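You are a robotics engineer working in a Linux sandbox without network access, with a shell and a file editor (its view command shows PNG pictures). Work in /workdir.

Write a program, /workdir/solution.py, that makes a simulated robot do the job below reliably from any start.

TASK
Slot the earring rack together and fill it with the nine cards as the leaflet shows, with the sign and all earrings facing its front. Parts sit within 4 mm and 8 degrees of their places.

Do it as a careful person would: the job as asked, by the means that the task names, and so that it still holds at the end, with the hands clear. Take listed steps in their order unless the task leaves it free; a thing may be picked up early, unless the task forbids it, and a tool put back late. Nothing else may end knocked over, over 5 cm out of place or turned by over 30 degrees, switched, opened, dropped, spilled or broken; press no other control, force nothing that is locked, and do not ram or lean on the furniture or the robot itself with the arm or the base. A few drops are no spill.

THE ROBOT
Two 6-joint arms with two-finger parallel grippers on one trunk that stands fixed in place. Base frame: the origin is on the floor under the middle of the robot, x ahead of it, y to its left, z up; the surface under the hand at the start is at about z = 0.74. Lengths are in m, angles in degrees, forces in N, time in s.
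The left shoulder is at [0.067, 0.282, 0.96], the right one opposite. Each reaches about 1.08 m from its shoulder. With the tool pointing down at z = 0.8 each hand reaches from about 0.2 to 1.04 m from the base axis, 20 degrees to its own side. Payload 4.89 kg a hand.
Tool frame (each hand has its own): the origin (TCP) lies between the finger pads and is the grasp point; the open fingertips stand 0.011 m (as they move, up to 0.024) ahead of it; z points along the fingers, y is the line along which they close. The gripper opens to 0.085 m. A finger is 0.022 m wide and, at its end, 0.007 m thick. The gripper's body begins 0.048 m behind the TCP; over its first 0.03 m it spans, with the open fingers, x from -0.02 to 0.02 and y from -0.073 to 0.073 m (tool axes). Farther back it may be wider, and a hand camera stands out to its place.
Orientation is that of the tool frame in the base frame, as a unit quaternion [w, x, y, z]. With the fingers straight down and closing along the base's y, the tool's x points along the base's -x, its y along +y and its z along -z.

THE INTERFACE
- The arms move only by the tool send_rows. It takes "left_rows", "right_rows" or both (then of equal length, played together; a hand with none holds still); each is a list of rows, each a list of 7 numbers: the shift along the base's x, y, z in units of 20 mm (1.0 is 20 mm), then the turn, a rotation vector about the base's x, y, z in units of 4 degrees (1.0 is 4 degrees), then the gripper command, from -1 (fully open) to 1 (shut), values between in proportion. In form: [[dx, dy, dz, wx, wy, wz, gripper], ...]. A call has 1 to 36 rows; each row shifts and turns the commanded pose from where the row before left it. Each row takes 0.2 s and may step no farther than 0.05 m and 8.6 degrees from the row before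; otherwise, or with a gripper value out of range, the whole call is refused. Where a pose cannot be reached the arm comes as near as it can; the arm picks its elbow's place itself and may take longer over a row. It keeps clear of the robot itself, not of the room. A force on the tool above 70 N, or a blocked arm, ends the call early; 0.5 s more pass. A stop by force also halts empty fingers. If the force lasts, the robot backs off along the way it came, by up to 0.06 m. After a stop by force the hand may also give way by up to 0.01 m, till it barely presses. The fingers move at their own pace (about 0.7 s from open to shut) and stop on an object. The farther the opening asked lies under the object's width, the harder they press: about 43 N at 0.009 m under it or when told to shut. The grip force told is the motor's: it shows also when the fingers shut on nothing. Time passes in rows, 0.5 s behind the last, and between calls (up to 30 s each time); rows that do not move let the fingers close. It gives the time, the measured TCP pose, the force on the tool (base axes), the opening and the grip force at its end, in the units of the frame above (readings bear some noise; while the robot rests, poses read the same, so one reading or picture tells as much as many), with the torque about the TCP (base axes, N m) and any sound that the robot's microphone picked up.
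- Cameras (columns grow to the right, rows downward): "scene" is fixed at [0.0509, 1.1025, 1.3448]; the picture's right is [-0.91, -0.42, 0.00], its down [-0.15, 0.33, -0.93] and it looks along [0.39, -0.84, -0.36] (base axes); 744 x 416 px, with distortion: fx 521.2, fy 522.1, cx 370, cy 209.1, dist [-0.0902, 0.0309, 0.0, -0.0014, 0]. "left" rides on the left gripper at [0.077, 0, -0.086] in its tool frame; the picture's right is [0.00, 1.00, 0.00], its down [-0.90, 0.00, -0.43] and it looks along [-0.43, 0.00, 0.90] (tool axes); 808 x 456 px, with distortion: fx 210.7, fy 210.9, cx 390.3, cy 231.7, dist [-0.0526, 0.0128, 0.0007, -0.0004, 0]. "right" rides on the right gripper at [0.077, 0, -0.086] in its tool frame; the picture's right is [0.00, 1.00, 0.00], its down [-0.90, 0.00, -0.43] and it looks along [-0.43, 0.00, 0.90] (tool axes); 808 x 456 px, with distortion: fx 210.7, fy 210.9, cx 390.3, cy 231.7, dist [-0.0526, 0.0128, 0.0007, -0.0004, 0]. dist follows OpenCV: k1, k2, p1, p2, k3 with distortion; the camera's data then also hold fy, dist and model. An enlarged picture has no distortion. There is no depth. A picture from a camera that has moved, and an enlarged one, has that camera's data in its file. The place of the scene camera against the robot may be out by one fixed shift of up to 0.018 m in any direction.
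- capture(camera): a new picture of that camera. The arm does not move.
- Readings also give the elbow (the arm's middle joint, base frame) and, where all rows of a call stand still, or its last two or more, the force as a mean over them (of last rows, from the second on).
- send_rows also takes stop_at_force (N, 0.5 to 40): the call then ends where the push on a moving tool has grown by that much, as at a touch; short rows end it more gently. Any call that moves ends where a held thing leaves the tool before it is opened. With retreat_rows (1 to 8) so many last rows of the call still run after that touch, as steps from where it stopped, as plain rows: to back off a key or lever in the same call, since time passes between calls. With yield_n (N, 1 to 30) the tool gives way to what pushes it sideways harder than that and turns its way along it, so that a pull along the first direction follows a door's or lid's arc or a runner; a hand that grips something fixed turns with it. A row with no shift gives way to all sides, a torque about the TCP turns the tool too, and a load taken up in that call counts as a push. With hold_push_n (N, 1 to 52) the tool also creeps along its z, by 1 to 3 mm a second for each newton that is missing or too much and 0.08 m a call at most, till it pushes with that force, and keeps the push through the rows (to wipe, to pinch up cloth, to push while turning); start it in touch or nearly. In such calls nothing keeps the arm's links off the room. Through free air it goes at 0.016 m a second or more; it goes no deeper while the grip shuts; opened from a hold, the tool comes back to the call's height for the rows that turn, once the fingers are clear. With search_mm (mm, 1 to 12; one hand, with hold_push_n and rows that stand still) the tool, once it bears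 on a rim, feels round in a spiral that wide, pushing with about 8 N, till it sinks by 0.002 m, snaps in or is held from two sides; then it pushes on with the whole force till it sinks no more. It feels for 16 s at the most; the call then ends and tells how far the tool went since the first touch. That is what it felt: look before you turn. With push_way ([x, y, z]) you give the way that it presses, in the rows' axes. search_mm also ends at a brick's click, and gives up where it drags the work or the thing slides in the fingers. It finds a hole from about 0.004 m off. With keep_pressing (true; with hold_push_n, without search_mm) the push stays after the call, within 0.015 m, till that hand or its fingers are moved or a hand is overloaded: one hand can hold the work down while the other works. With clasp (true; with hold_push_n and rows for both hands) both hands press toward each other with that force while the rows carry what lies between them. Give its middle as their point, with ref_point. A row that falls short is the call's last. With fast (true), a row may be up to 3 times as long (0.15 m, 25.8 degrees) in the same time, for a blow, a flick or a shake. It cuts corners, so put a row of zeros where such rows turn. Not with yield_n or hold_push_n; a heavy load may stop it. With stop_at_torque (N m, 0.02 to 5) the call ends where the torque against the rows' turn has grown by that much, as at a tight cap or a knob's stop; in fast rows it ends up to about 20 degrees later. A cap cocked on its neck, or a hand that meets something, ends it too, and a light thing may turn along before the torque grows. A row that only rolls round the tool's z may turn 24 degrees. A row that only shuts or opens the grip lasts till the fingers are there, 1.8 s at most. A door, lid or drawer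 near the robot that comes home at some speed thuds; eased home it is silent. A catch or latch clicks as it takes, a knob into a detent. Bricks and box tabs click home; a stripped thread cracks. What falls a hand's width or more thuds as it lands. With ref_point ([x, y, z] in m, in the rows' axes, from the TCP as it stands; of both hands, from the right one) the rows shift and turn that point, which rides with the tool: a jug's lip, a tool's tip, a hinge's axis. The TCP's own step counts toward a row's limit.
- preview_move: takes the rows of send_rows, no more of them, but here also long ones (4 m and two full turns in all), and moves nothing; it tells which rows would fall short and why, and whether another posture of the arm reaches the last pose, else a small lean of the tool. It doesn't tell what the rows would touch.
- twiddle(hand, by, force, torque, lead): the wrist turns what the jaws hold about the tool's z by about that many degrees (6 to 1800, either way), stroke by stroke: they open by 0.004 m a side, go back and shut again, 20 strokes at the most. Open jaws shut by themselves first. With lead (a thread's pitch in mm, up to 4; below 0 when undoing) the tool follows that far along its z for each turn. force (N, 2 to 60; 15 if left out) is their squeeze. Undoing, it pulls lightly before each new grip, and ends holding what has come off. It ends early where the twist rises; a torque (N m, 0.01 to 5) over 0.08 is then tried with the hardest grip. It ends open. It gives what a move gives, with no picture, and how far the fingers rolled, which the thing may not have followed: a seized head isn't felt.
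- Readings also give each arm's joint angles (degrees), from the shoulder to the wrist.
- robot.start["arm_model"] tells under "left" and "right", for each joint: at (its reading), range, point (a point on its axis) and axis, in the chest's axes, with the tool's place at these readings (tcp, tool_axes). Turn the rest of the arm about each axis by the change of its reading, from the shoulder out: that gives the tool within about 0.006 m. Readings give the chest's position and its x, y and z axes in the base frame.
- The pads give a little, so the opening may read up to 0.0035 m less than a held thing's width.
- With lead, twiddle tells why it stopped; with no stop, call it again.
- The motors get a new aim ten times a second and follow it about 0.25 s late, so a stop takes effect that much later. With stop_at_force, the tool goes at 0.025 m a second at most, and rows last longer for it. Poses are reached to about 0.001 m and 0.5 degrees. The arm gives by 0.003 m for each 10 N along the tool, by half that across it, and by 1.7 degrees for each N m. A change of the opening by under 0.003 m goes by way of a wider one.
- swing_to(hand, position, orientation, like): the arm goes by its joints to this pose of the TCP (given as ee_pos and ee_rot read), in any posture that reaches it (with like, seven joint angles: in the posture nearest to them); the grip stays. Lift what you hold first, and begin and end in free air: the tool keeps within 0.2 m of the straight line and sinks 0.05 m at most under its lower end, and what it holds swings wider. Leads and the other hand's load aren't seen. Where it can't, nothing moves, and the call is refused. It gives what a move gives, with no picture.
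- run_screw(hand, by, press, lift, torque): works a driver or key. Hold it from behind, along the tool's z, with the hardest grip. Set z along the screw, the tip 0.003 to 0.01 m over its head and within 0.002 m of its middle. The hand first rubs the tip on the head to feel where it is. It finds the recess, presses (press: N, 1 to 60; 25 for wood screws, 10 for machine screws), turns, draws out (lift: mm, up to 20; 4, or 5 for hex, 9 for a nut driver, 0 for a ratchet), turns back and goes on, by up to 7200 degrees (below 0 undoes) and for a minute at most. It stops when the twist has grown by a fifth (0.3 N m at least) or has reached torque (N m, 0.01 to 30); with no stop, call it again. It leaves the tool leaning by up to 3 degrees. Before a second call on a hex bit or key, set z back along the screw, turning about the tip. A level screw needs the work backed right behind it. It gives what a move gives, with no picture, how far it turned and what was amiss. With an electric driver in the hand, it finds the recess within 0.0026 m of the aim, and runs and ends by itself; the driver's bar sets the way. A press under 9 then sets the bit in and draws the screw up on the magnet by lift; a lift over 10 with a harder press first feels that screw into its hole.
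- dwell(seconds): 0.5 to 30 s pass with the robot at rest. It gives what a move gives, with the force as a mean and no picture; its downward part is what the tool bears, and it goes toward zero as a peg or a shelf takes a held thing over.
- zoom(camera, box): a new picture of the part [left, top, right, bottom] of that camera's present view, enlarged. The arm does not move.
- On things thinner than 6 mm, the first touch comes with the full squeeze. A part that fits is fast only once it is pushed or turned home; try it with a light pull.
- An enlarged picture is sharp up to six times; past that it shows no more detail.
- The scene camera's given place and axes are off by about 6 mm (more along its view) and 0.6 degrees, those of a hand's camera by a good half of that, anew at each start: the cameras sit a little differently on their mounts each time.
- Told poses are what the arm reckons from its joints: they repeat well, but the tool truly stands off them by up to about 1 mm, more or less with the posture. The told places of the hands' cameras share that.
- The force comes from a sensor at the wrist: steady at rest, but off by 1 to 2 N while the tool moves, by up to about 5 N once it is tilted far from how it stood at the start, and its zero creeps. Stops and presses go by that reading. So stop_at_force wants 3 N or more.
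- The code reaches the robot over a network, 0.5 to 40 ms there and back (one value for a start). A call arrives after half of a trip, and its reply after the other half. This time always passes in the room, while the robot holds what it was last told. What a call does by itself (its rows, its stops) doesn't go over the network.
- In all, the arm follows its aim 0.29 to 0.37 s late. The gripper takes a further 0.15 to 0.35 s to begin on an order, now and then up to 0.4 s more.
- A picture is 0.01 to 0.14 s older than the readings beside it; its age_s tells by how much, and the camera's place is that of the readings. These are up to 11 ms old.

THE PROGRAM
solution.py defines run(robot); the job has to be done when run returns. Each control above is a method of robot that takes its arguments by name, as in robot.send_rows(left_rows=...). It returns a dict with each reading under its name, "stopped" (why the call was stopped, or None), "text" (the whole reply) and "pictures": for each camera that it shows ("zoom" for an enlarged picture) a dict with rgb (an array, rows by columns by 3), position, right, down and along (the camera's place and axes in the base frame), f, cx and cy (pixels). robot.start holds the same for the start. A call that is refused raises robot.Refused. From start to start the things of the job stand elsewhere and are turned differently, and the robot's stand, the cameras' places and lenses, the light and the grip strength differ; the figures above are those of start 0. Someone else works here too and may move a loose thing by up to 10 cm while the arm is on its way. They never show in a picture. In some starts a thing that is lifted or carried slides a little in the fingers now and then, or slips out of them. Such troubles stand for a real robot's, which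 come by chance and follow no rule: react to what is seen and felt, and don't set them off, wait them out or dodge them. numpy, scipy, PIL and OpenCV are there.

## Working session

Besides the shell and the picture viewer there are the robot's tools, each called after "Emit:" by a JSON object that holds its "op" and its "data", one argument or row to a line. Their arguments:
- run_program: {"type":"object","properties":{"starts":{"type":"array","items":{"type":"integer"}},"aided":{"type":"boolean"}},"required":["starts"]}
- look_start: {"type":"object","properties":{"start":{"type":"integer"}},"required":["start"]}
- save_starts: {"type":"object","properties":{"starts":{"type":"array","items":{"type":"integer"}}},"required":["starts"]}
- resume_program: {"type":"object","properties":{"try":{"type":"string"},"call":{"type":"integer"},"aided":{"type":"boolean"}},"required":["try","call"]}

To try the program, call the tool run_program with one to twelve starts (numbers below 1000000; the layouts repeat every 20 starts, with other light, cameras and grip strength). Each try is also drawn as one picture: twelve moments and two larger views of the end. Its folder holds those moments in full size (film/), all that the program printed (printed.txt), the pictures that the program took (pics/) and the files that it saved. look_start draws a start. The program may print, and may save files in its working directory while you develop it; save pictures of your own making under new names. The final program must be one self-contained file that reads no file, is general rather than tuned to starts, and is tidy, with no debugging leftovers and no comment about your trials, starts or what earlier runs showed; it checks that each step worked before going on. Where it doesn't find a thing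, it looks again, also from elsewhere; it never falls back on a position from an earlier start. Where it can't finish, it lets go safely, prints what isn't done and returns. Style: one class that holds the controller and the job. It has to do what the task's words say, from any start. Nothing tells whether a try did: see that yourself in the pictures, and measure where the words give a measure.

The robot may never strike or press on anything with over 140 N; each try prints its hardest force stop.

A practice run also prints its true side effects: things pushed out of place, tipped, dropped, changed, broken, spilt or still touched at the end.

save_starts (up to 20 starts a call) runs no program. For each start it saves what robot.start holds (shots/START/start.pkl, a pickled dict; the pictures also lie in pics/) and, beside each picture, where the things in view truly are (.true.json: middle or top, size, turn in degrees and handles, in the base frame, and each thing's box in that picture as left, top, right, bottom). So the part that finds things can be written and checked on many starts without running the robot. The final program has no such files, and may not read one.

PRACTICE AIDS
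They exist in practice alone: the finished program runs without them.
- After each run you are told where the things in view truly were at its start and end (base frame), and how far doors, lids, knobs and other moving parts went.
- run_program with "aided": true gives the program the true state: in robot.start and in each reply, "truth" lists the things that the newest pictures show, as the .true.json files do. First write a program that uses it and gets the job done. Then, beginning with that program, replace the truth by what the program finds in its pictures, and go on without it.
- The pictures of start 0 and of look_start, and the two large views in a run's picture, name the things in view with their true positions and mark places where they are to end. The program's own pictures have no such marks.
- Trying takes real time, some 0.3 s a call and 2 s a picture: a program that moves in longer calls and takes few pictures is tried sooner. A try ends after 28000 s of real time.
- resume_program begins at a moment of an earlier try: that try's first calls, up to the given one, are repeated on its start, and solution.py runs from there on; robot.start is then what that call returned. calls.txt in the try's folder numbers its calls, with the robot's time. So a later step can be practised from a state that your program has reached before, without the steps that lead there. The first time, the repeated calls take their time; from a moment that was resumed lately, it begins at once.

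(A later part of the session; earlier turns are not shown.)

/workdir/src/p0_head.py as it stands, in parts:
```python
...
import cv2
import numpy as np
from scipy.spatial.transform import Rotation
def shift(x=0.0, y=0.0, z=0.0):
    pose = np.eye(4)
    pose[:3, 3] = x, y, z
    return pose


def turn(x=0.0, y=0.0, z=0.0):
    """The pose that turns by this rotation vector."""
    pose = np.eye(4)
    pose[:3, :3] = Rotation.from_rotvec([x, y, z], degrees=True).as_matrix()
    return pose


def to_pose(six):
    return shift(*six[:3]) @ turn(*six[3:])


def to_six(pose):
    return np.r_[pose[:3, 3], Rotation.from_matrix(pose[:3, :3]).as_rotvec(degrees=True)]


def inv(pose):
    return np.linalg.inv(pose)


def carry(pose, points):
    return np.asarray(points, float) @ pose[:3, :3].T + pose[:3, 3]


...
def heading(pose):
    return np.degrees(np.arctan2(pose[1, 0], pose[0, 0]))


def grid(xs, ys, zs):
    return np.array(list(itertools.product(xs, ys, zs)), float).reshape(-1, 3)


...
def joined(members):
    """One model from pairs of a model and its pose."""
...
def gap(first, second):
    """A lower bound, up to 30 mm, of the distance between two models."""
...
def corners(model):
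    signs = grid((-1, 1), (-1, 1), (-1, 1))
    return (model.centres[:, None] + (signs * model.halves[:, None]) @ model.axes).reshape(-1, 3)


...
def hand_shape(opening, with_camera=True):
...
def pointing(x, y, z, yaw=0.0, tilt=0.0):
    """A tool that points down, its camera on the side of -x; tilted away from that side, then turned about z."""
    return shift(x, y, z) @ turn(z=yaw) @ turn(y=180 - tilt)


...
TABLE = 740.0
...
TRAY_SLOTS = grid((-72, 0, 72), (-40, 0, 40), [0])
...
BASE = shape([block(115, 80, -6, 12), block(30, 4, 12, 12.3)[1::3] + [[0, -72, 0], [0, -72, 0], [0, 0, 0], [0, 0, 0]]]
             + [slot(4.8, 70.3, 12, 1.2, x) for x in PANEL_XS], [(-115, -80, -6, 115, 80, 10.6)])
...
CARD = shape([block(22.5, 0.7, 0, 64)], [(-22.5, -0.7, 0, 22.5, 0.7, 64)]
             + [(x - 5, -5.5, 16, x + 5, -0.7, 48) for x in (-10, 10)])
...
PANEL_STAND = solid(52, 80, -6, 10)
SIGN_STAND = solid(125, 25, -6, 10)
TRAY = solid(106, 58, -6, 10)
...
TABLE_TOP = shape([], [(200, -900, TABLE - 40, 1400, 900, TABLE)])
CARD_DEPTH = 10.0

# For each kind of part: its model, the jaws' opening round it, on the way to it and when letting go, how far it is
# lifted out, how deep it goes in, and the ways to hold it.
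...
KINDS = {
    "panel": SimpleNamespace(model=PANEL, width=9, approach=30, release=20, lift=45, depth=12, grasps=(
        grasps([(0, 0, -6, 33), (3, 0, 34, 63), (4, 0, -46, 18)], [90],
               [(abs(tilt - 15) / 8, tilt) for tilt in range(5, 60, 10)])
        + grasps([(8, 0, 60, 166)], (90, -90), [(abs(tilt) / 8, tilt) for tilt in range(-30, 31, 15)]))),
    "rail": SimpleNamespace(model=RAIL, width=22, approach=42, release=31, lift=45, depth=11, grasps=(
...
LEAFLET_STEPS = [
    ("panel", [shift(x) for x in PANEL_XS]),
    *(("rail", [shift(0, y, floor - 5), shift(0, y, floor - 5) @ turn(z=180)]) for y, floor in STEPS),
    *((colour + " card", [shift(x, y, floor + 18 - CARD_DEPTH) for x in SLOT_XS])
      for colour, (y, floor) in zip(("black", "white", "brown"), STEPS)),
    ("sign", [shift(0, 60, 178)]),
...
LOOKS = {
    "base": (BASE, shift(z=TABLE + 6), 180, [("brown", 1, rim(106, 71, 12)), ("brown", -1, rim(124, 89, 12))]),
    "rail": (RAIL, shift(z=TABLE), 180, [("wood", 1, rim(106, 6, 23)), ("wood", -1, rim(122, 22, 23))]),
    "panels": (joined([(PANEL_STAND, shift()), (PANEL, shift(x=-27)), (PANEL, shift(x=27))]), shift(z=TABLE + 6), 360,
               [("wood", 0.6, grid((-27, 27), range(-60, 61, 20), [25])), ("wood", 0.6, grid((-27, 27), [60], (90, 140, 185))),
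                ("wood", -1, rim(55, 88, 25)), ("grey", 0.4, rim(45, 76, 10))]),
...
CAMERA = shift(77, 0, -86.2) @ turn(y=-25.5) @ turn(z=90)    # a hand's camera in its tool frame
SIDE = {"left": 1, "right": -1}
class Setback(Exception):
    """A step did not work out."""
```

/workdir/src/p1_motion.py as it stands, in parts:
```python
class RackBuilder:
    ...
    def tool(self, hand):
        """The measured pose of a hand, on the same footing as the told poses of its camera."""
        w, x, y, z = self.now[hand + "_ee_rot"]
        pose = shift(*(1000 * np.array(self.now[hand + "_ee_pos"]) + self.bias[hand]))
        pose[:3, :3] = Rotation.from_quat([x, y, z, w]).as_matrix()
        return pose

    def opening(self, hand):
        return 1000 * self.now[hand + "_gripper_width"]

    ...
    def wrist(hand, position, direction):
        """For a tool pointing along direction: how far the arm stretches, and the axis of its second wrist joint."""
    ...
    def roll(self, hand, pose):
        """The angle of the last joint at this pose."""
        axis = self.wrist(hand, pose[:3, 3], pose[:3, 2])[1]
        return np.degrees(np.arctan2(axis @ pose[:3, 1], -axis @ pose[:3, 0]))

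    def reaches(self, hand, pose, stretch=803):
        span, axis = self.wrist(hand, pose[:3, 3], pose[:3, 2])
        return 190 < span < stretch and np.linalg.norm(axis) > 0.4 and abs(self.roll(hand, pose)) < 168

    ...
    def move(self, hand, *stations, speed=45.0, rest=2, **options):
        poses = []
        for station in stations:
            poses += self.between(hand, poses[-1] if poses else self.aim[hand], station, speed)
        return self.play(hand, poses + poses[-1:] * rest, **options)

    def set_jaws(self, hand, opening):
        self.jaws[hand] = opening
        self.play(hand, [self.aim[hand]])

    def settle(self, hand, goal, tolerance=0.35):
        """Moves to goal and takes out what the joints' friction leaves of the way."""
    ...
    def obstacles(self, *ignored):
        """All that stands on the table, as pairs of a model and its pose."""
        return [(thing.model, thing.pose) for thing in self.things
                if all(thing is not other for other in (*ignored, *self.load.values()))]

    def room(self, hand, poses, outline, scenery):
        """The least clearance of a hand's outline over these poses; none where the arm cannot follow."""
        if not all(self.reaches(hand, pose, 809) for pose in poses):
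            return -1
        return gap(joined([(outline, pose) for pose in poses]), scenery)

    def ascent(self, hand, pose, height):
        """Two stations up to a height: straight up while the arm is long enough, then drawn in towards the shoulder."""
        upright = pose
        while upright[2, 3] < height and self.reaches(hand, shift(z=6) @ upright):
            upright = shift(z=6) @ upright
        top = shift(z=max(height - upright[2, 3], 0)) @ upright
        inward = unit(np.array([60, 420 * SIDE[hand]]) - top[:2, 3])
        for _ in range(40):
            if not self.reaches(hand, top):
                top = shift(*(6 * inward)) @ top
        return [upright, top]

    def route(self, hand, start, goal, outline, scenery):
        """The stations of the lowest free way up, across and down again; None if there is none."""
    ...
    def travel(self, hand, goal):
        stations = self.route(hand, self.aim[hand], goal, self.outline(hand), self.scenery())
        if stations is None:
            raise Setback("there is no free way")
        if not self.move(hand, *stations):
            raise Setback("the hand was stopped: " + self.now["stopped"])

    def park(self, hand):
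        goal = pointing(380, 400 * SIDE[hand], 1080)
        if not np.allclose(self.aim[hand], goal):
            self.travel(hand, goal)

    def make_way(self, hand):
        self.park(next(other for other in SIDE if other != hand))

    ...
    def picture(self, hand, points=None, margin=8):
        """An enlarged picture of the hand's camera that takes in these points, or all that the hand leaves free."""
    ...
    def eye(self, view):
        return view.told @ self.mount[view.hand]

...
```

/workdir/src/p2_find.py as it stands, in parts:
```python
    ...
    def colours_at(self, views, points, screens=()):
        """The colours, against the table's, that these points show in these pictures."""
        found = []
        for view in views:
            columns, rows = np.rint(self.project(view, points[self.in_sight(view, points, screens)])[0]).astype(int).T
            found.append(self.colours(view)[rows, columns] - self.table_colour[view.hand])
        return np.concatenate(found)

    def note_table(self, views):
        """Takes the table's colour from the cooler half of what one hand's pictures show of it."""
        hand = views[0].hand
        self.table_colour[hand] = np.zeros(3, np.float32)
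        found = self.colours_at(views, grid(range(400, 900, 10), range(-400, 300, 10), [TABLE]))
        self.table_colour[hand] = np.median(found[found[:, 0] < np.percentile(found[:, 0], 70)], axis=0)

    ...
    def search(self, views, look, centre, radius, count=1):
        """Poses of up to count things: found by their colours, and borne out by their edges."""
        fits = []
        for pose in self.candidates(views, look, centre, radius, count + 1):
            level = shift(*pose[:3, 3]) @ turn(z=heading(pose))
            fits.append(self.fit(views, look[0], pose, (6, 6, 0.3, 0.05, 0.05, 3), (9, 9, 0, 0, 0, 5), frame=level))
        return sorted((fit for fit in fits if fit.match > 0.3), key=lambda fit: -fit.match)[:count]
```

```bash
cd /workdir; sed -i 's/if fit.match > 0.3), key/if fit.match > 0.48), key/' src/p2_find.py
sed -i 's/^import numpy as np$/import numpy as np\nfrom scipy.optimize import least_squares/' src/p0_head.py
cat > src/p3_stock.py <<'E'
    # ------------------------------------------------------------------ what is on the table

    def add(self, kind, model, pose, host=None):
        thing = SimpleNamespace(kind=kind, name=kind, model=model, pose=pose, host=host, held=None)
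        self.things.append(thing)
        return thing

    def group(self, thing):
        """A thing with all that stands in it."""
        return [thing, *(other for other in self.things if other.host is thing)]

    def group_model(self, thing):
        return joined([(member.model, inv(thing.pose) @ member.pose) for member in self.group(thing)])

    def shift_group(self, thing, pose):
        motion = pose @ inv(thing.pose)
        for member in self.group(thing):
            member.pose = motion @ member.pose

    def screens(self, views, *ignored):
        """What may hide the ignored things in these pictures."""
        part = self.load[views[0].hand]
        held = [] if part is None or any(part is thing for thing in ignored) else [(part.model, views[0].tool @ part.held)]
        return self.obstacles(*ignored) + held

    def refit(self, views, thing, spread, search=None):
        """Brings the pose of a thing, and of all that stands in it, up to date; tells whether it was seen."""
        fit = self.fit(views, self.group_model(thing), thing.pose, spread, search, self.screens(views, *self.group(thing)))
        if fit.match > 0.45:
            self.shift_group(thing, fit.pose)
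        return fit.match > 0.45

    def survey(self, stations):
        """Pictures from well above the table, by each hand from its own side."""
        views = []
        for hand, side in SIDE.items():
            for x, y, yaw, tilt in stations:
                self.travel(hand, pointing(x, side * y, 1080, side * yaw, tilt))
                views.append(self.picture(hand))
            self.park(hand)
        return views

    def vantage(self, hand, target, yaw, tilt, distance):
        """Brings the hand's camera to look at a point from this side, or tells that it cannot."""
        pose = pointing(0, 0, 0, yaw, tilt)
        sight = (pose @ turn(y=-19))[:3, 2]
        for scale in (1.0, 1.15, 1.3, 1.5):
            goal = shift(*(target - scale * distance * sight - (pose @ CAMERA)[:3, 3])) @ pose
            if self.reaches(hand, goal) and self.room(hand, [goal], self.outline(hand), self.scenery()) > 20:
                self.make_way(hand)
                self.travel(hand, goal)
                return True
        return False

    def take_stock(self):
        """Finds everything on the table, looking from more places as long as something is missing."""
        views = self.survey([(540, 250, 0, 0), (780, 250, 0, 5), (650, 100, 90, 0)])
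        for hand in SIDE:
            self.note_table([view for view in views if view.hand == hand])
        wanted = {name: 3 if name == "rail" else 1 for name in LOOKS}
        found = {name: [] for name in LOOKS}
        for stations in ([], [(430, 120, 0, 0), (660, 60, 0, 10)], [(620, 330, -60, 0), (760, 150, 50, 5)]):
            views += self.survey(stations)
            for name, count in wanted.items():
                if len(found[name]) < count:
                    found[name] = [fit.pose for fit in self.search(views, LOOKS[name], (700, -30), 520, count)]
            missing = [name for name, count in wanted.items() if len(found[name]) < count]
            if not missing:
                break
        if set(missing) - {"leaflet"}:
            raise Setback("not found: " + ", ".join(missing))
        self.base = self.add("base", BASE, self.front_first(views, found["base"][0]))
        for name, kind, model, places in (("panels", "panel", PANEL_STAND, ((-27, 0, 0), (27, 0, 0))),
                                          ("sign", "sign", SIGN_STAND, ((0, 0, 0),)), ("tray", "card", TRAY, TRAY_SLOTS)):
            holder = self.add(kind + " holder", model, found[name][0])
            for place in places:
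                self.add(kind, KINDS[kind].model, holder.pose @ shift(*place), holder)
        for name in ("rail", "leaflet"):
            for pose in found[name]:
                self.add(name, LOOKS[name][0], pose)
        for hand in SIDE:
            self.calibrate(hand)
        for thing in self.things:
            if thing.host is None and thing.kind not in ("base", "leaflet"):
                self.refit(views, thing, (6, 6, 0.3, 0.05, 0.05, 3), (6, 6, 0, 0, 0, 3))
        self.read_sign()
        self.read_cards()

    def front_first(self, views, pose):
        """The base's pose, turned so that its brass plate lies at the front."""
        strip = grid(range(-24, 25, 4), [-72], [12])
        plain = np.median(self.colours_at(views, carry(pose, strip + [0, 40, 0])), axis=0)
        poses = [pose, pose @ turn(z=180)]
        contrasts = [np.linalg.norm((self.colours_at(views, carry(p, np.r_[strip - [0, 2, 0], strip + [0, 2, 0]])) - plain)
                                    * [1, 3, 1], axis=1).mean() for p in poses]
        return poses[int(np.argmax(contrasts))]

    def calibrate(self, hand):
        """Finds how the hand's camera sits on its mount, from pictures of the base taken from several sides."""
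        sightings, side = [], SIDE[hand]
        for yaw, tilt in ((0, 0), (0, -25), (90, -25), (90, 5), (-90, 5), (-90, -25), (0, 25), (45, 10), (-45, 10)):
            if len(sightings) >= 6 or not self.vantage(hand, self.base.pose[:3, 3], side * yaw, tilt, 320):
                continue
            view = self.picture(hand, carry(self.base.pose, corners(BASE)))
            screens = self.obstacles(self.base)
            fit = self.fit([view], BASE, self.base.pose, (8, 8, 8, 1, 1, 3), (10, 10, 7, 0, 0, 0), screens)
            fit = self.fit([view], BASE, fit.pose, (8, 8, 8, 1, 1, 3), (1.5, 1.5, 0, 0, 0, 2), screens)
            if fit.match > 0.5:
                scatter = 4 * np.linalg.inv(fit.information + 1e-3 * np.eye(6)) + np.diag([0.4] * 3 + [0.04] * 3) ** 2
                sightings.append((view.told, inv(self.eye(view)) @ fit.pose, np.linalg.cholesky(np.linalg.inv(scatter)).T))

        def base_at(x):
            return shift(x[6], x[7], TABLE + 6 + x[8]) @ turn(z=x[9])

        def residuals(x):
            misses = [weight @ to_six(inv(told @ to_pose(x[:6]) @ seen) @ base_at(x)) for told, seen, weight in sightings]
            return np.concatenate([x[:3] / 3, x[3:6] / 0.35, x[8:9] / 1.0, *misses])

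        solution = least_squares(residuals, np.r_[np.zeros(6), self.base.pose[:2, 3], 0, heading(self.base.pose)])
        if len(sightings) < 3 or np.abs(solution.fun).max() > 6:
            raise Setback("the camera of the %s hand could not be calibrated" % hand)
        self.mount[hand], self.base.pose = to_pose(solution.x[:6]), base_at(solution.x)

    def face_view(self, thing, tilt, distance):
        """A picture of a holder with its parts from the side nearer to the robot, which becomes its front."""
        if thing.pose[:2, 1] @ thing.pose[:2, 3] < 0:
            for member in self.group(thing):
                member.pose = member.pose @ turn(z=180)
        for swing in (0, 20, -20):
            for hand in sorted(SIDE, key=lambda hand: -SIDE[hand] * thing.pose[1, 3]):
                if self.vantage(hand, thing.pose[:3, 3] + [0, 0, 30], heading(thing.pose) + 90 + swing, tilt, distance):
                    view = self.picture(hand, carry(thing.pose, corners(self.group_model(thing))))
                    if self.refit([view], thing, (4, 4, 0.3, 0.05, 0.05, 2), (6, 6, 0, 0, 0, 3)):
                        return view
        raise Setback("the %s could not be seen" % thing.name)

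    def read_sign(self):
        """Tells the sign's green front from its plain back."""
        sign = next(thing for thing in self.things if thing.kind == "sign")
        view = self.face_view(sign.host, 25, 260)
        face = self.colours_at([view], carry(sign.pose, grid(range(-88, 89, 8), [-2], (20, 30, 40))))
        if np.median(face[:, 0] - 2 * face[:, 1]) > 0.1:
            sign.pose = sign.pose @ turn(z=180)

    def read_cards(self):
        """Tells the cards' colours, and on which side their earrings hang."""
        cards = [thing for thing in self.things if thing.kind == "card"]
        view = self.face_view(cards[0].host, 14, 240)
        plain = []
        for card in cards:
            screens = self.obstacles(card)
            card.pose = self.fit([view], CARD, card.pose, (0.4, 0.3, 0.3, 2, 0.3, 0.5), (0, 0, 0, 3, 0, 0), screens).pose
            plain.append(np.median(self.colours_at([view], carry(card.pose, grid(range(-18, 19, 3), [-1], (52, 55, 58)))), axis=0))
            drops = self.colours_at([view], carry(card.pose, grid((-11, -10, -9, 9, 10, 11), [-4], range(24, 32))))
            self.drops(card, plain[-1], drops)
        order = sorted(range(9), key=lambda k: plain[k][2] + plain[k][0])
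        order[3:] = sorted(order[3:], key=lambda k: plain[k][0])
        for rank, k in enumerate(order):
            cards[k].name = ("black", "white", "brown")[rank // 3] + " card"

E
cat > src/p4_job.py <<'E'
    # ------------------------------------------------------------------ one part from its place to its seat

    def fits_hand(self, hand, part, pose, grasp, opening, rise, scenery):
        """Whether the hand has room at this grasp of a part in this pose, and on the way straight up from it."""
        poses = [shift(z=z) @ pose @ grasp for z in np.linspace(0, rise, 5)]
        return (all(self.reaches(hand, pose) for pose in poses) and self.room(hand, poses, hand_shape(opening), scenery) > 2.5
                and gap(joined([(hand_shape(50), grasp)]), part.model) > 3)

    def plan(self, parts, seats):
        """The handiest way to bring one of these parts to one of these seats: hand, part, grasp and seat."""
        kind = KINDS[parts[0].kind]
        options = []
        for hand, part, (cost, grasp) in itertools.product(SIDE, parts, kind.grasps):
            pose = shift(z=kind.lift) @ upright(part.pose) @ grasp
            stretch = self.wrist(hand, pose[:3, 3], pose[:3, 2])[0]
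            options.append((cost + max(-SIDE[hand] * pose[1, 3], 0) / 25 + max(stretch - 770, 0) / 12, hand, part, grasp))
        for _, hand, part, grasp in sorted(options, key=lambda option: option[0]):
            scenery = self.scenery(part)
            if not self.fits_hand(hand, part, upright(part.pose), grasp, kind.approach, kind.lift, scenery):
                continue
            outline = joined([(hand_shape(kind.width), shift()), (part.model, inv(grasp))])
            for seat in sorted(seats, key=lambda seat: abs(self.roll(hand, self.base.pose @ seat @ grasp)) > 140):
                goal = self.base.pose @ seat
                if (self.fits_hand(hand, part, goal, grasp, kind.release, kind.depth + HOVER, scenery)
                        and self.route(hand, shift(z=kind.lift) @ upright(part.pose) @ grasp,
                                       shift(z=kind.depth + HOVER) @ goal @ grasp, outline, scenery)):
                    return hand, part, grasp, seat
        raise Setback("no hand can bring a %s to its place" % parts[0].name)

    def pick(self, hand, part, grasp):
        kind, holder = KINDS[part.kind], part.host or part
        self.make_way(hand)
        self.set_jaws(hand, kind.approach)
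        self.travel(hand, shift(z=kind.lift) @ upright(part.pose) @ grasp)
        view = self.picture(hand, carry(holder.pose, corners(self.group_model(holder))))
        if not self.refit([view], holder, (3, 3, 0.7, 0.1, 0.1, 1.5), (4, 4, 0, 0, 0, 2)):
            raise Setback("the %s is not where it was" % part.name)
        goal = upright(part.pose) @ grasp
        self.move(hand, shift(z=kind.lift - 3) @ goal)
        if not self.move(hand, goal, speed=6, stop_at_force=6):
            raise Setback("the fingers met something on the way to the %s" % part.name)
        self.settle(hand, goal, 0.6)
        self.set_jaws(hand, 0)
        slip = to_six(inv(self.tool(hand)) @ goal) * [1, 0, 1, 0, 1, 0]
        part.held, part.host, self.load[hand] = to_pose(slip) @ inv(grasp), None, part
        if not self.move(hand, shift(z=kind.lift) @ self.aim[hand], speed=10):
            raise Setback("the %s did not come up" % part.name)

    def look_at_load(self, hand, view, search=None):
        part = self.load[hand]
        fit = self.fit([view], part.model, view.tool @ part.held, (1, 0.5, 0.7, 0.4, 0.7, 0.4), search, frame=view.tool @ shift(z=12))
        part.held = inv(view.tool) @ fit.pose
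        return fit

    def place(self, hand, part, seat):
        kind = KINDS[part.kind]

        def above(height):
            return shift(z=height) @ self.base.pose @ seat @ inv(part.held)

        self.travel(hand, above(kind.depth + HOVER))
        view = self.picture(hand, np.r_[carry(self.base.pose, corners(BASE)), carry(self.tool(hand) @ part.held, corners(part.model))])
        self.look_at_load(hand, view)
        if not self.refit([view], self.base, (3, 3, 0.7, 0.1, 0.1, 1.5), (4, 4, 0, 0, 0, 2)):
            raise Setback("the rack is not where it was")
        for height in (7, 2.5, 2.5, 2.5):
            self.move(hand, above(kind.depth + height), speed=10)
            self.settle(hand, above(kind.depth + height))
            view = self.picture(hand, carry(self.base.pose @ seat, np.r_[corners(part.model), corners(part.model) + [0, 0, 20]]), 12)
            self.look_at_load(hand, view)
            self.refit([view], self.base, (1, 1, 0.5, 0.1, 0.1, 0.4))
            error = to_six(inv(self.base.pose @ seat) @ self.tool(hand) @ part.held)
            self.note("error", error)
            if height < 3 and np.hypot(*error[:2]) + 1.2 * abs(error[5]) < 0.7:
                break
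        for force in (6, 10, 14):
            left = (self.tool(hand) @ part.held - self.base.pose @ seat)[2, 3]
            self.play(hand, [shift(z=-z) @ self.aim[hand] for z in np.arange(1.2, left + 5, 1.2)], stop_at_force=force)
            error = to_six(inv(self.base.pose @ seat) @ self.tool(hand) @ part.held)
            self.note("pressed", error)
            if error[2] < 2:
                break
        else:
            raise Setback("the %s did not go in" % part.name)
        self.set_jaws(hand, kind.release)
        part.pose, part.host, self.load[hand] = self.base.pose @ seat, self.base, None
        self.move(hand, shift(z=kind.depth + HOVER) @ self.aim[hand], speed=12)
        view = self.picture(hand, carry(self.base.pose, corners(self.group_model(self.base))))
        self.refit([view], self.base, (2, 2, 0.5, 0.1, 0.1, 1))
        self.fit([view], part.model, part.pose, (1, 1, 1, 1, 1, 1), screens=self.obstacles(part))

    def run(self):
        for hand in SIDE:
            self.park(hand)
        self.take_stock()
        for name, seats in LEAFLET_STEPS:
            seats = list(seats)
            while seats:
                parts = [thing for thing in self.things if thing.name == name and thing.host is not self.base]
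                hand, part, grasp, seat = self.plan(parts, seats)
                self.pick(hand, part, grasp)
                self.place(hand, part, seat)
                seats = [other for other in seats if not np.allclose(other[:3, 3], seat[:3, 3])]
        for hand in SIDE:
            self.park(hand)
E
python - <<'E'
s=open('/workdir/src/p0_head.py').read()
s=s.replace('''def grid(''','''def upright(pose):
    return shift(*pose[:3, 3]) @ turn(z=heading(pose))


def grid(''').replace("CARD_DEPTH = 10.0\n","CARD_DEPTH = 10.0\nHOVER = 32.0    # height over its seat's mouth to which a part is carried\n")
open('/workdir/src/p0_head.py','w').write(s)
s=open('/workdir/src/p2_find.py').read()
s=s.replace("            level = shift(*pose[:3, 3]) @ turn(z=heading(pose))\n","").replace("frame=level","frame=upright(pose)")
open('/workdir/src/p2_find.py','w').write(s)
s=open('/workdir/src/p1_motion.py').read()
s=s.replace('''        upright = pose
        while upright[2, 3] < height and self.reaches(hand, shift(z=6) @ upright):
            upright = shift(z=6) @ upright
        top = shift(z=max(height - upright[2, 3], 0)) @ upright
''','''        bend = pose
        while bend[2, 3] < height - 0.1 and self.reaches(hand, shift(z=10) @ bend):
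            bend = shift(z=min(10, height - bend[2, 3])) @ bend
        top = shift(z=max(height - bend[2, 3], 0)) @ bend
''').replace("return [upright, top]","return [bend, top]")
open('/workdir/src/p1_motion.py','w').write(s)
E
cat > src/dbg.py <<'E'


import pickle as _pk, time as _tm, traceback as _tb, inspect as _in
np.set_printoptions(precision=2, suppress=True, linewidth=200)
class Dbg(RackBuilder):
    count = 0
    def __init__(self, robot):
        self.log = open('log.txt', 'w'); self.t0 = _tm.time(); self.calls = 0; self.depth = 0; self.fits = []
        super().__init__(robot)
    def note(self, *a):
        print(f'[{self.calls} t{self.now["time"]:.0f} r{_tm.time()-self.t0:.0f}]', *a, file=self.log, flush=True)
    def drops(self, card, plain, drops):
        self.note('card', card.pose[:3, 3], 'plain', plain, 'drops', np.median(drops, 0), np.percentile(np.linalg.norm((drops - plain)[:, :2] * [1, 2], axis=1), 70))
    def prepared(self, hand, picture, opening):
        view = super().prepared(hand, picture, opening)
        self.count += 1; self.calls += 1
        view.id = self.count
        pic = dict(picture); pic['rgb'] = cv2.imencode('.jpg', picture['rgb'], [1, 97, cv2.IMWRITE_JPEG_SAMPLING_FACTOR, cv2.IMWRITE_JPEG_SAMPLING_FACTOR_444])[1]
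        _pk.dump((hand, pic, opening, dict(self.mount), self.state()), open(f'v{self.count:03d}.pkl', 'wb'))
        return view
    def state(self):
        ix = lambda t: next((i for i, o in enumerate(self.things) if o is t), None)
        return dict(things=[{**{k: v for k, v in vars(t).items() if k not in ('model', 'host')}, 'host': ix(t.host)} for t in self.things],
                    load={h: ix(p) for h, p in self.load.items()}, table=self.table_colour, truth=self.now.get('truth'))
    def fit(self, views, model, pose, spread, search=None, screens=(), frame=None):
        f = super().fit(views, model, pose, spread, search, screens, frame)
        who = _in.stack(0)[1].function
        self.note('  fit', who, 'v', [v.id for v in views][:3], f'm{f.match:.2f}', 'moved', f.moved, 'doubt', f.doubt)
        self.fits.append((who, [v.id for v in views], model, pose, f.pose, list(screens), spread, search, frame))
        return f
    def play(self, hand, poses, **options):
        ok = super().play(hand, poses, **options); self.calls += (len(poses) + 35) // 36
        n = self.now
        if not ok or options or self.load[hand] is not None:
            self.note('  play', hand[0], len(poses), options or '', 'err', to_six(inv(poses[-1]) @ self.tool(hand)), 'F', np.array(n[hand + '_ft_force']), 'T', np.array(n[hand + '_wrist_torque']), f'w{self.opening(hand):.1f}', n['stopped'] or '')
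        for line in n['text'].split('\n'):
            if any(k in line.lower() for k in ('sound', 'heard', 'thud', 'click', 'short')): self.note('  TEXT', line[:300])
        return ok
    def calibrate(self, hand):
        super().calibrate(hand); self.note('CAL', hand, to_six(self.mount[hand]), to_six(self.base.pose))
    def plan(self, parts, seats):
        r = super().plan(parts, seats); hand, part, grasp, seat = r[:4]
        self.note('PLAN', part.name, part.pose[:3, 3], hand, 'tip', (grasp @ shift(z=24))[:3, 3], 'z', grasp[:3, 2], 'x', grasp[:3, 0], 'seat', seat[:3, 3])
        return r


def run(robot):
    b = Dbg(robot)
    try:
        b.run()
    except Exception:
        print(_tb.format_exc()[-900:]); b.note(_tb.format_exc())
    _pk.dump([(w, i, dict(vars(m)), p, q, [(dict(vars(a)), c) for a, c in s], sp, se, fr) for w, i, m, p, q, s, sp, se, fr in b.fits], open('fits.pkl', 'wb'))
    print('t', b.now['time'], 'pics', b.count, 'real', round(_tm.time() - b.t0))
E
cat > build.sh <<'E'
cd /workdir; cat src/p*.py src/dbg.py > solution.py; python -m py_compile solution.py && echo built
E
sh build.sh
```

```text
built
```

Emit:
{"op": "run_program", "data": {
  "starts": [0],
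  "aided": true
}}

```text
start 0: the program ran to its end; ended at 706 s after 412 calls; force stops 0; side effects: rack white0 is still touched; picture: runs/007_start0/film.png
truly, at the start (base frame, m): rack base middle [0.669, -0.023, 0.749], turned -114.0 degrees; stepped side panel middle [0.8, 0.275, 0.846], turned -100.0 degrees; stepped side panel middle [0.791, 0.221, 0.846], turned -100.0 degrees; slotted rail middle [0.442, -0.158, 0.751], turned 54.0 degrees; black earring card middle [0.562, 0.263, 0.779], turned -93.0 degrees; black earring card middle [0.598, 0.189, 0.779], turned -93.0 degrees; black earring card middle [0.646, 0.331, 0.779], turned -93.0 degrees; slotted rail middle [0.608, -0.337, 0.751], turned -70.0 degrees; white earring card middle [0.566, 0.335, 0.779], turned -93.0 degrees; white earring card middle [0.602, 0.261, 0.779], turned -93.0 degrees; white earring card middle [0.638, 0.187, 0.779], turned -93.0 degrees; slotted rail middle [0.719, -0.344, 0.751], turned -92.0 degrees; brown earring card middle [0.558, 0.191, 0.779], turned -93.0 degrees; brown earring card middle [0.606, 0.333, 0.779], turned -93.0 degrees; brown earring card middle [0.642, 0.259, 0.779], turned -93.0 degrees; green sign middle [0.808, -0.374, 0.769], turned -87.0 degrees
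truly, at the end (base frame, m): rack base middle [0.669, -0.023, 0.749], turned -114.0 degrees; stepped side panel middle [0.703, 0.055, 0.846], turned -114.0 degrees; stepped side panel middle [0.635, -0.1, 0.846], turned -114.0 degrees; slotted rail middle [0.625, -0.003, 0.782], turned -113.0 degrees; black earring card middle [0.621, -0.002, 0.815], turned -113.0 degrees; black earring card middle [0.647, 0.056, 0.815], turned -113.0 degrees; black earring card middle [0.596, -0.061, 0.815], turned -113.0 degrees; slotted rail middle [0.698, -0.035, 0.842], turned 67.0 degrees; white earring card middle [0.634, -0.075, 0.855], turned -114.0 degrees; white earring card middle [0.683, 0.042, 0.845], turned -113.0 degrees; white earring card middle [0.658, -0.017, 0.845], turned -113.0 degrees; slotted rail middle [0.661, -0.019, 0.812], turned 67.0 degrees; brown earring card middle [0.55, 0.193, 0.779], turned -93.0 degrees; brown earring card middle [0.598, 0.334, 0.779], turned -93.0 degrees; brown earring card middle [0.634, 0.259, 0.779], turned -93.0 degrees; green sign middle [0.808, -0.374, 0.769], turned -87.0 degrees
Traceback (most recent call last):
  File "solution.py", line 963, in run
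    b.run()
    ~~~~~^^
  File "solution.py", line 910, in run
    self.place(hand, part, seat)
    ~~~~~~~~~~^^^^^^^^^^^^^^^^^^
  File "solution.py", line 892, in place
    raise Setback("the %s did not go in" % part.name)
<run_path>.Setback: the white card did not go in

t 705.5 pics 86 real 905
```

```bash
cd /workdir/runs/007_start0; ls | head; ls pics | wc -l; grep -v "fit search" log.txt | cut -c1-210 | head -120
```

```text
calls.txt
film
film.png
fits.pkl
log.txt
pics
printed.txt
solution.py
v001.pkl
v002.pkl
178
[18 t53 r51]   fit calibrate v [7] m0.80 moved [ 2.24  1.51 -3.03 -0.15 -0.4  -0.06] doubt [0.06 0.05 0.15 0.12 0.13 0.04]
[18 t53 r51]   fit calibrate v [7] m0.80 moved [-0.   -0.    0.   -0.01 -0.01 -0.  ] doubt [0.06 0.05 0.15 0.12 0.13 0.04]
[20 t58 r56]   fit calibrate v [8] m0.82 moved [ 1.21  1.14 -2.78  0.06 -0.11  0.01] doubt [0.09 0.07 0.19 0.26 0.19 0.05]
[20 t58 r56]   fit calibrate v [8] m0.82 moved [-0.   -0.   -0.01  0.01 -0.01  0.  ] doubt [0.09 0.07 0.19 0.26 0.19 0.05]
[22 t61 r60]   fit calibrate v [9] m0.75 moved [-0.2   0.56 -2.72  0.28 -0.32 -0.07] doubt [0.1  0.09 0.27 0.23 0.14 0.06]
[22 t61 r60]   fit calibrate v [9] m0.75 moved [ 0.02 -0.    0.08  0.09 -0.01 -0.01] doubt [0.1  0.09 0.27 0.23 0.14 0.06]
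[25 t71 r68]   fit calibrate v [10] m0.69 moved [ 3.26 -0.72 -2.83 -0.35 -0.17 -0.11] doubt [0.08 0.07 0.22 0.19 0.11 0.05]
[25 t71 r68]   fit calibrate v [10] m0.70 moved [-0.    0.    0.   -0.02 -0.   -0.  ] doubt [0.08 0.07 0.22 0.19 0.11 0.05]
[27 t74 r71]   fit calibrate v [11] m0.79 moved [ 1.61 -1.16 -3.2  -0.31 -0.27  0.05] doubt [0.08 0.08 0.18 0.26 0.19 0.05]
[27 t74 r71]   fit calibrate v [11] m0.79 moved [-0.01  0.    0.   -0.04 -0.01  0.  ] doubt [0.08 0.08 0.18 0.26 0.19 0.05]
[29 t79 r77]   fit calibrate v [12] m0.84 moved [ 1.83  2.8  -2.56 -0.12 -0.34 -0.23] doubt [0.05 0.1  0.12 0.06 0.07 0.04]
[29 t79 r77]   fit calibrate v [12] m0.83 moved [-0. -0.  0. -0. -0. -0.] doubt [0.05 0.1  0.12 0.06 0.07 0.04]
[29 t79 r77] CAL left [-0.18 -0.77 -3.34 -0.19  0.24  0.14] [ 668.72  -22.74  745.86   -0.     -0.   -113.9 ]
[32 t89 r85]   fit calibrate v [13] m0.77 moved [-1.69 -0.3  -0.53 -0.16  0.05  0.2 ] doubt [0.06 0.06 0.16 0.13 0.13 0.04]
[32 t89 r85]   fit calibrate v [13] m0.77 moved [-0. -0.  0. -0. -0. -0.] doubt [0.06 0.06 0.16 0.13 0.13 0.04]
[34 t94 r91]   fit calibrate v [14] m0.77 moved [-2.21  0.78  0.1  -0.03 -0.15  0.16] doubt [0.08 0.08 0.19 0.26 0.19 0.06]
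[34 t94 r91]   fit calibrate v [14] m0.77 moved [-0.    0.    0.   -0.   -0.01  0.  ] doubt [0.08 0.08 0.19 0.26 0.19 0.06]
[36 t97 r94]   fit calibrate v [15] m0.73 moved [-1.49  0.75 -0.54  0.01  0.11  0.19] doubt [0.09 0.07 0.24 0.2  0.12 0.06]
[36 t97 r94]   fit calibrate v [15] m0.73 moved [-0.   -0.    0.01  0.    0.    0.  ] doubt [0.09 0.07 0.24 0.2  0.12 0.06]
[39 t106 r101]   fit calibrate v [16] m0.73 moved [-0.87 -0.4  -0.42 -0.18 -0.15  0.2 ] doubt [0.07 0.08 0.23 0.22 0.12 0.05]
[39 t106 r102]   fit calibrate v [16] m0.73 moved [-0.    0.   -0.   -0.01 -0.    0.  ] doubt [0.07 0.08 0.23 0.22 0.12 0.05]
[41 t109 r105]   fit calibrate v [17] m0.82 moved [-0.2  -0.25  0.21 -0.23 -0.05  0.12] doubt [0.09 0.08 0.19 0.27 0.2  0.06]
[41 t109 r105]   fit calibrate v [17] m0.82 moved [-0.    0.    0.01 -0.03 -0.   -0.  ] doubt [0.09 0.08 0.19 0.27 0.2  0.06]
[43 t115 r110]   fit calibrate v [18] m0.84 moved [-1.88  0.46 -0.82 -0.11 -0.02  0.17] doubt [0.05 0.11 0.13 0.06 0.07 0.04]
[43 t115 r110]   fit calibrate v [18] m0.84 moved [ 0. -0.  0. -0. -0.  0.] doubt [0.05 0.11 0.13 0.06 0.07 0.04]
[43 t115 r110] CAL right [-0.3   0.05 -0.97 -0.12 -0.08  0.04] [ 669.42  -21.78  746.52   -0.     -0.   -113.8 ]
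[43 t115 r111]   fit refit v [1, 2, 3] m0.73 moved [-1.32  0.94 -0.06 -0.01 -0.   -0.11] doubt [0.12 0.15 0.18 0.05 0.05 0.12]
[43 t115 r111]   fit refit v [1, 2, 3] m0.83 moved [-1.65 -0.32  0.03  0.   -0.   -0.2 ] doubt [0.34 0.17 0.26 0.05 0.05 0.12]
[43 t115 r111]   fit refit v [1, 2, 3] m0.78 moved [1.08 0.24 0.02 0.   0.   0.1 ] doubt [0.14 0.08 0.21 0.05 0.05 0.06]
[43 t115 r111]   fit refit v [1, 2, 3] m0.83 moved [-2.95  0.8  -0.45  0.   -0.   -0.02] doubt [0.32 0.1  0.23 0.05 0.05 0.1 ]
[43 t115 r112]   fit refit v [1, 2, 3] m0.85 moved [-1.42 -0.04 -0.   -0.   -0.    0.01] doubt [0.37 0.12 0.24 0.05 0.05 0.1 ]
[43 t115 r112]   fit refit v [1, 2, 3] m0.81 moved [-1.09  0.5  -0.22 -0.    0.   -0.06] doubt [0.33 0.09 0.23 0.05 0.05 0.09]
[45 t121 r117]   fit refit v [19] m0.98 moved [-0.92  0.85  0.5   0.02  0.    0.11] doubt [0.07 0.07 0.09 0.05 0.05 0.05]
[48 t128 r123]   fit refit v [20] m0.78 moved [ 0.23 -0.9   0.29  0.12 -0.01 -0.02] doubt [0.03 0.07 0.08 0.04 0.03 0.03]
[48 t128 r123]   fit read_cards v [20] m0.98 moved [-0.03  0.03  0.05 -0.13  0.02 -0.03] doubt [0.17 0.29 0.28 0.36 0.21 0.29]
[48 t128 r123] card [639.69 186.34 746.4 ] plain [ 0.3   0.02 -0.21] drops [-0.01 -0.42 -1.29] 1.254917040755422
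[48 t128 r123]   fit read_cards v [20] m0.86 moved [-0.33  0.1  -0.    0.09  0.02 -0.09] doubt [0.19 0.27 0.28 0.31 0.2  0.23]
[48 t128 r123] card [599.85 189.06 746.27] plain [ 0.17  0.01 -1.76] drops [-0.65  0.46 -0.69] 1.3592337648736084
[48 t128 r124]   fit read_cards v [20] m0.83 moved [-0.23  0.13  0.    0.17  0.04 -0.06] doubt [0.19 0.26 0.28 0.27 0.22 0.19]
[48 t128 r124] card [559.94 191.37 746.19] plain [ 0.71  0.04 -0.68] drops [ 1.11 -0.35 -1.04] 0.9958800334670901
[48 t128 r124]   fit read_cards v [20] m0.97 moved [ 0.01  0.08 -0.03 -0.16 -0.01  0.03] doubt [0.15 0.29 0.28 0.37 0.2  0.34]
[48 t128 r124] card [644.09 258.17 746.3 ] plain [ 0.86  0.05 -0.69] drops [ 1.6  -0.35 -1.56] 1.3272500877889093
[48 t128 r124]   fit read_cards v [20] m0.95 moved [ 0.    0.06  0.02 -0.    0.01  0.02] doubt [0.16 0.29 0.28 0.34 0.21 0.29]
[48 t128 r124] card [604.14 260.6  746.27] plain [ 0.29  0.02 -0.35] drops [-0.01 -0.43 -1.39] 1.3478824380140004
[48 t128 r124]   fit read_cards v [20] m0.95 moved [-0.02  0.08 -0.09  0.12  0.   -0.03] doubt [0.19 0.29 0.28 0.3  0.22 0.24]
[48 t128 r124] card [564.23 263.03 746.08] plain [ 0.05  0.   -1.49] drops [-0.63  0.42 -0.24] 1.1962708019324833
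[48 t128 r124]   fit read_cards v [20] m0.93 moved [ 0.12  0.04 -0.   -0.06  0.   -0.1 ] doubt [0.18 0.29 0.28 0.36 0.21 0.3 ]
[48 t128 r124] card [648.39 329.93 746.32] plain [ 0.23  0.   -1.57] drops [-0.71  0.5  -0.55] 1.473933896804243
[48 t128 r124]   fit read_cards v [20] m0.86 moved [ 0.07  0.08  0.02  0.02 -0.09 -0.06] doubt [0.18 0.28 0.27 0.32 0.22 0.25]
[48 t128 r124] card [608.51 332.39 746.26] plain [ 0.82  0.05 -0.7 ] drops [ 1.69 -0.4  -1.64] 1.3428197982907473
[48 t128 r124]   fit read_cards v [20] m0.91 moved [ 0.1   0.06  0.02  0.12 -0.05 -0.  ] doubt [0.2  0.26 0.29 0.27 0.21 0.19]
[48 t128 r124] card [568.56 334.78 746.17] plain [ 0.2   0.02 -0.09] drops [-0.1  -0.39 -1.  ] 1.035071177939952
[48 t128 r124] PLAN panel [801.9  273.78 745.83] left tip [  0. -46.  18.] z [ 0.    0.26 -0.97] x [-0.   -0.97 -0.26] seat [-85.   0.   0.]
[51 t134 r128]   fit refit v [21] m0.75 moved [-0.48 -1.83 -0.02  0.06  0.   -0.21] doubt [0.12 0.18 0.16 0.09 0.09 0.1 ]
[53 t138 r132]   play l 13 {'stop_at_force': 6} err [ 0.11  1.21 -0.65 -0.14  0.   -0.16] F [ 0.3 -0.6  0.3] T [0.08 0.06 0.02] w30.0 
[56 t144 r137]   play l 9  err [ 0.7   1.35 -0.71 -0.09  0.11  0.23] F [ 0.2 -0.4 -1.2] T [0.06 0.07 0.01] w9.2 
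[57 t149 r145]   play l 24  err [ 1.07  1.31 -0.6   0.06 -0.18 -0.05] F [ 0.   0.1 -0.4] T [-0.01  0.06  0.02] w8.8 
[58 t149 r146]   fit look_at_load v [22] m1.00 moved [-0.08  0.35  0.17 -0.15  0.74  0.14] doubt [0.27 0.14 0.37 0.29 0.3  0.37]
[58 t149 r147]   fit refit v [22] m0.91 moved [ 1.04 -1.1  -0.73  0.04  0.01 -0.06] doubt [0.1  0.1  0.15 0.07 0.07 0.05]
[59 t151 r149]   play l 6  err [ 1.1   1.12 -0.54 -0.11  0.   -0.06] F [ 0.3 -0.4  0. ] T [0.07 0.11 0.04] w8.8 
[60 t152 r151]   play l 3  err [ 1.21  0.98 -0.58 -0.22  0.01 -0.12] F [ 0.4  0.2 -0.5] T [-0.02  0.12  0.02] w8.8 
[61 t152 r152]   fit look_at_load v [23] m0.95 moved [-0.03 -0.04  0.07  0.06  0.15 -0.02] doubt [0.24 0.14 0.33 0.26 0.25 0.36]
[61 t152 r152]   fit refit v [23] m0.99 moved [-0.09 -0.06  0.06 -0.01  0.02 -0.04] doubt [0.11 0.13 0.13 0.08 0.07 0.08]
[61 t152 r152] error [-0.09 -0.04 18.39 -0.15  0.01  0.13]
[62 t154 r154]   play l 3  err [ 1.04  1.58 -0.75 -0.04  0.15 -0.13] F [ 0.4 -0.5 -0.7] T [0.07 0.09 0.03] w8.8 
[63 t155 r156]   play l 3  err [ 0.8   1.62 -0.72 -0.08  0.3  -0.25] F [ 0.5  0.1 -0.6] T [-0.01  0.12 -0.01] w8.8 
[64 t156 r157]   play l 3  err [ 0.75  1.71 -0.53 -0.13 -0.14 -0.35] F [ 0.2  0.1 -0.6] T [0.01 0.08 0.01] w8.8 
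[65 t158 r159]   play l 3  err [ 0.9   1.41 -1.01 -0.   -0.12  0.09] F [ 0.  -0.3  0.8] T [ 0.02 -0.08  0.05] w8.8 
[66 t159 r162]   play l 3  err [ 0.92  1.6  -0.64 -0.04  0.03 -0.04] F [ 0.  -0.3 -0.3] T [0.08 0.08 0.03] w8.8 
[67 t159 r163]   fit look_at_load v [24] m1.00 moved [-0.09  0.02 -0.31  0.02  1.1  -0.02] doubt [0.25 0.14 0.35 0.27 0.26 0.36]
[67 t159 r163]   fit refit v [24] m0.99 moved [ 0.16  0.15  0.2  -0.01  0.01 -0.01] doubt [0.11 0.13 0.13 0.08 0.07 0.08]
[67 t159 r163] error [-0.23 -0.69 13.52 -1.25 -0.03  0.15]
[68 t160 r165]   play l 3  err [ 1.29  1.27 -1.3  -0.05 -0.03 -0.13] F [ 0.2 -0.4 -0.5] T [0.08 0.09 0.04] w8.8 
[69 t162 r167]   play l 3  err [ 1.69  1.17 -0.86 -0.09 -0.07 -0.25] F [ 0.5 -0.4 -0.7] T [0.07 0.13 0.02] w8.8 
[70 t163 r169]   play l 3  err [ 0.35  1.31 -0.83 -0.05  0.01  0.09] F [ 0.1 -0.3 -0.6] T [0.03 0.07 0.01] w8.8 
[71 t164 r171]   play l 3  err [ 0.54  1.22 -1.06 -0.18  0.11 -0.03] F [ 0.  -0.6 -1. ] T [0.1  0.04 0.04] w8.8 
[72 t166 r172]   play l 3  err [ 0.82  1.21 -1.11  0.08 -0.1  -0.2 ] F [ 0.5 -0.7 -0.7] T [0.12 0.11 0.04] w8.8 
[73 t166 r174]   fit look_at_load v [25] m1.00 moved [-0.02  0.03 -0.16  0.05  0.42 -0.01] doubt [0.24 0.14 0.34 0.27 0.24 0.36]
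[73 t166 r174]   fit refit v [25] m0.99 moved [ 0.04 -0.05 -0.15  0.    0.02 -0.01] doubt [0.11 0.13 0.13 0.08 0.07 0.08]
[73 t166 r174] error [-0.03 -0.57 14.27 -0.21 -0.37  0.09]
[74 t169 r178]   play l 16 {'stop_at_force': 6} err [-0.61  1.65 -5.58  0.06 -0.23 -0.17] F [ 0.2 -0.3  1.1] T [ 0.02 -0.03  0.03] w8.8 stopped in row 16 (left hand): the force on the tool changed by as much as
[74 t169 r178] pressed [-0.36 -0.2   0.18 -0.08 -0.34  0.07]
[75 t171 r180]   play l 1  err [0. 0. 0. 0. 0. 0.] F [-0.1 -0.2  0.4] T [0.03 0.01 0.03] w19.9 
[77 t173 r183]   fit refit v [26] m0.94 moved [-0.08  0.31  0.11  0.02 -0.05  0.02] doubt [0.07 0.1  0.11 0.07 0.05 0.05]
[77 t173 r183]   fit place v [26] m0.98 moved [ 0.08  0.36  0.1   0.26  0.   -0.15] doubt [0.35 0.61 0.34 0.4  0.31 0.21]
[77 t173 r184] PLAN panel [790.35 221.49 745.83] left tip [ 0. -6. 33.] z [ 0.    0.26 -0.97] x [-0.   -0.97 -0.26] seat [85.  0.  0.]
[80 t178 r188]   fit refit v [27] m0.73 moved [-0.15  0.08  0.19  0.02 -0.01 -0.05] doubt [0.13 0.17 0.17 0.09 0.09 0.11]
[82 t182 r191]   play l 13 {'stop_at_force': 6} err [-0.03 -0.06  0.24 -0.21  0.13  0.14] F [-0.2 -0.6  0.3] T [ 0.1  -0.02  0.04] w30.0 
[84 t186 r195]   play l 9  err [ 0.16 -0.21 -0.12 -0.21  0.13  0.14] F [ 0.5 -0.3 -1.4] T [0.04 0.07 0.  ] w8.8 
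[85 t193 r203]   play l 28  err [-0.25  0.41 -0.2  -0.16  0.16  0.11] F [ 0.1 -0.2 -0.5] T [0.04 0.03 0.02] w8.8 
[86 t193 r205]   fit look_at_load v [28] m0.94 moved [ 0.02  0.28 -0.16 -0.11 -0.41  0.13] doubt [0.11 0.12 0.31 0.28 0.25 0.15]
[86 t193 r205]   fit refit v [28] m0.95 moved [-0.3   0.62 -0.5  -0.02  0.01 -0.03] doubt [0.1  0.06 0.11 0.06 0.07 0.05]
[87 t195 r208]   play l 6  err [ 0.82  0.01 -0.39  0.07  0.25  0.14] F [-0.6  0.1 -0.4] T [ 0.   -0.03  0.03] w8.8 
[88 t196 r209]   play l 3  err [ 0.42 -0.18 -0.37  0.13  0.5   0.28] F [-0.5  0.3 -1. ] T [-0.05 -0.03  0.01] w8.8 
[89 t197 r211]   play l 3  err [ 0.12 -0.5  -0.16 -0.29  0.36  0.03] F [-0.1  0.1 -0.5] T [-0.01  0.02  0.01] w8.8 
[90 t199 r213]   play l 3  err [ 0.6  -0.02  0.35  0.04  0.31 -0.1 ] F [-0.3 -0.3 -0.7] T [ 0.02 -0.02  0.04] w8.8 
[91 t200 r215]   play l 3  err [ 0.55 -0.68  0.39 -0.04 -0.02 -0.14] F [-0.1  0.2 -0.8] T [-0.03  0.02  0.  ] w8.8 
[92 t200 r216]   fit look_at_load v [29] m0.96 moved [ 0.03  0.01 -0.19  0.02  0.03  0.01] doubt [0.1  0.11 0.3  0.26 0.24 0.13]
[92 t200 r216]   fit refit v [29] m0.94 moved [-0.04  0.18  0.07 -0.01 -0.   -0.06] doubt [0.09 0.06 0.1  0.06 0.07 0.05]
[92 t200 r216] error [ 0.46  0.34 19.31  0.31  0.06  0.1 ]
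[93 t201 r218]   play l 3  err [-0.08 -0.45 -0.34 -0.04  0.4  -0.  ] F [ 0.  -0.3 -0.5] T [0.04 0.05 0.04] w8.8 
[94 t203 r220]   play l 3  err [ 0.94 -0.4  -0.76 -0.19  0.23  0.03] F [-0.2 -0.3 -0.5] T [0.04 0.   0.02] w8.8 
[95 t204 r222]   play l 3  err [ 0.45 -0.07 -0.58 -0.34  0.05  0.07] F [ 0.  -0.2 -0.4] T [0.02 0.04 0.01] w8.8 
[96 t205 r225]   play l 3  err [-0.03  0.17 -0.19 -0.11  0.16 -0.08] F [ 0.3 -0.2 -0.6] T [0.02 0.08 0.01] w8.8 
[97 t206 r227]   play l 3  err [ 0.48 -0.43 -0.58  0.12  0.26 -0.23] F [ 0.1 -0.3 -0.9] T [0.06 0.04 0.04] w8.8 
[98 t206 r228]   fit look_at_load v [30] m1.00 moved [-0.03 -0.03 -0.01  0.01 -0.08  0.06] doubt [0.11 0.11 0.3  0.26 0.24 0.13]
[98 t206 r228]   fit refit v [30] m0.93 moved [-0.07  0.    0.11  0.01  0.01 -0.  ] doubt [0.08 0.07 0.1  0.06 0.07 0.05]
[98 t206 r228] error [ 1.05 -0.14 14.73 -0.03 -0.27  0.03]
[99 t208 r230]   play l 3  err [ 0.06 -0.8  -0.26  0.25  0.03 -0.1 ] F [ 0.4 -0.4 -0.5] T [0.06 0.1  0.04] w8.8 
[100 t209 r232]   play l 3  err [-0.07 -0.32 -0.46 -0.15  0.21  0.  ] F [-0.1 -0.3 -0.7] T [0.05 0.03 0.03] w8.8 
[101 t210 r234]   play l 3  err [-0.11  0.26 -0.49 -0.26  0.09  0.06] F [ 0.3 -0.3 -0.6] T [0.05 0.08 0.02] w8.8 
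[102 t212 r236]   play l 3  err [-0.05 -0.59 -0.22  0.04  0.35 -0.04] F [ 0.  -0.1 -0.5] T [0.03 0.05 0.02] w8.8 
[103 t213 r238]   play l 3  err [-0.34 -0.16 -0.49 -0.09  0.23 -0.09] F [ 0.  -0.7 -0.6] T [0.1  0.02 0.04] w8.8 
[104 t213 r240]   fit look_at_load v [31] m0.99 moved [ 0.01 -0.02 -0.17 -0.01  0.01  0.01] doubt [0.11 0.11 0.31 0.26 0.25 0.13]
[104 t213 r240]   fit refit v [31] m0.95 moved [ 0.06  0.1   0.04 -0.01 -0.01  0.01] doubt [0.08 0.07 0.1  0.06 0.07 0.05]
[104 t213 r240] error [-0.57 -0.13 14.58  0.12  0.14  0.06]
[105 t217 r244]   play l 16 {'stop_at_force': 6} err [-1.39 -0.94 -5.19 -0.11  0.1  -0.06] F [ 0.3 -0.6  1. ] T [ 0.04 -0.03  0.06] w8.8 stopped in row 16 (left hand): the force on the tool changed by as much a
[105 t217 r244] pressed [0.14 0.09 0.61 0.25 0.16 0.04]
[106 t218 r246]   play l 1  err [-0.  0.  0. -0. -0. -0.] F [-0.4 -0.2  0.4] T [ 0.03 -0.03  0.03] w19.9 
[108 t220 r248]   fit refit v [32] m0.93 moved [ 0.01 -0.17 -0.27 -0.04 -0.05  0.01] doubt [0.06 0.06 0.08 0.06 0.05 0.04]
```

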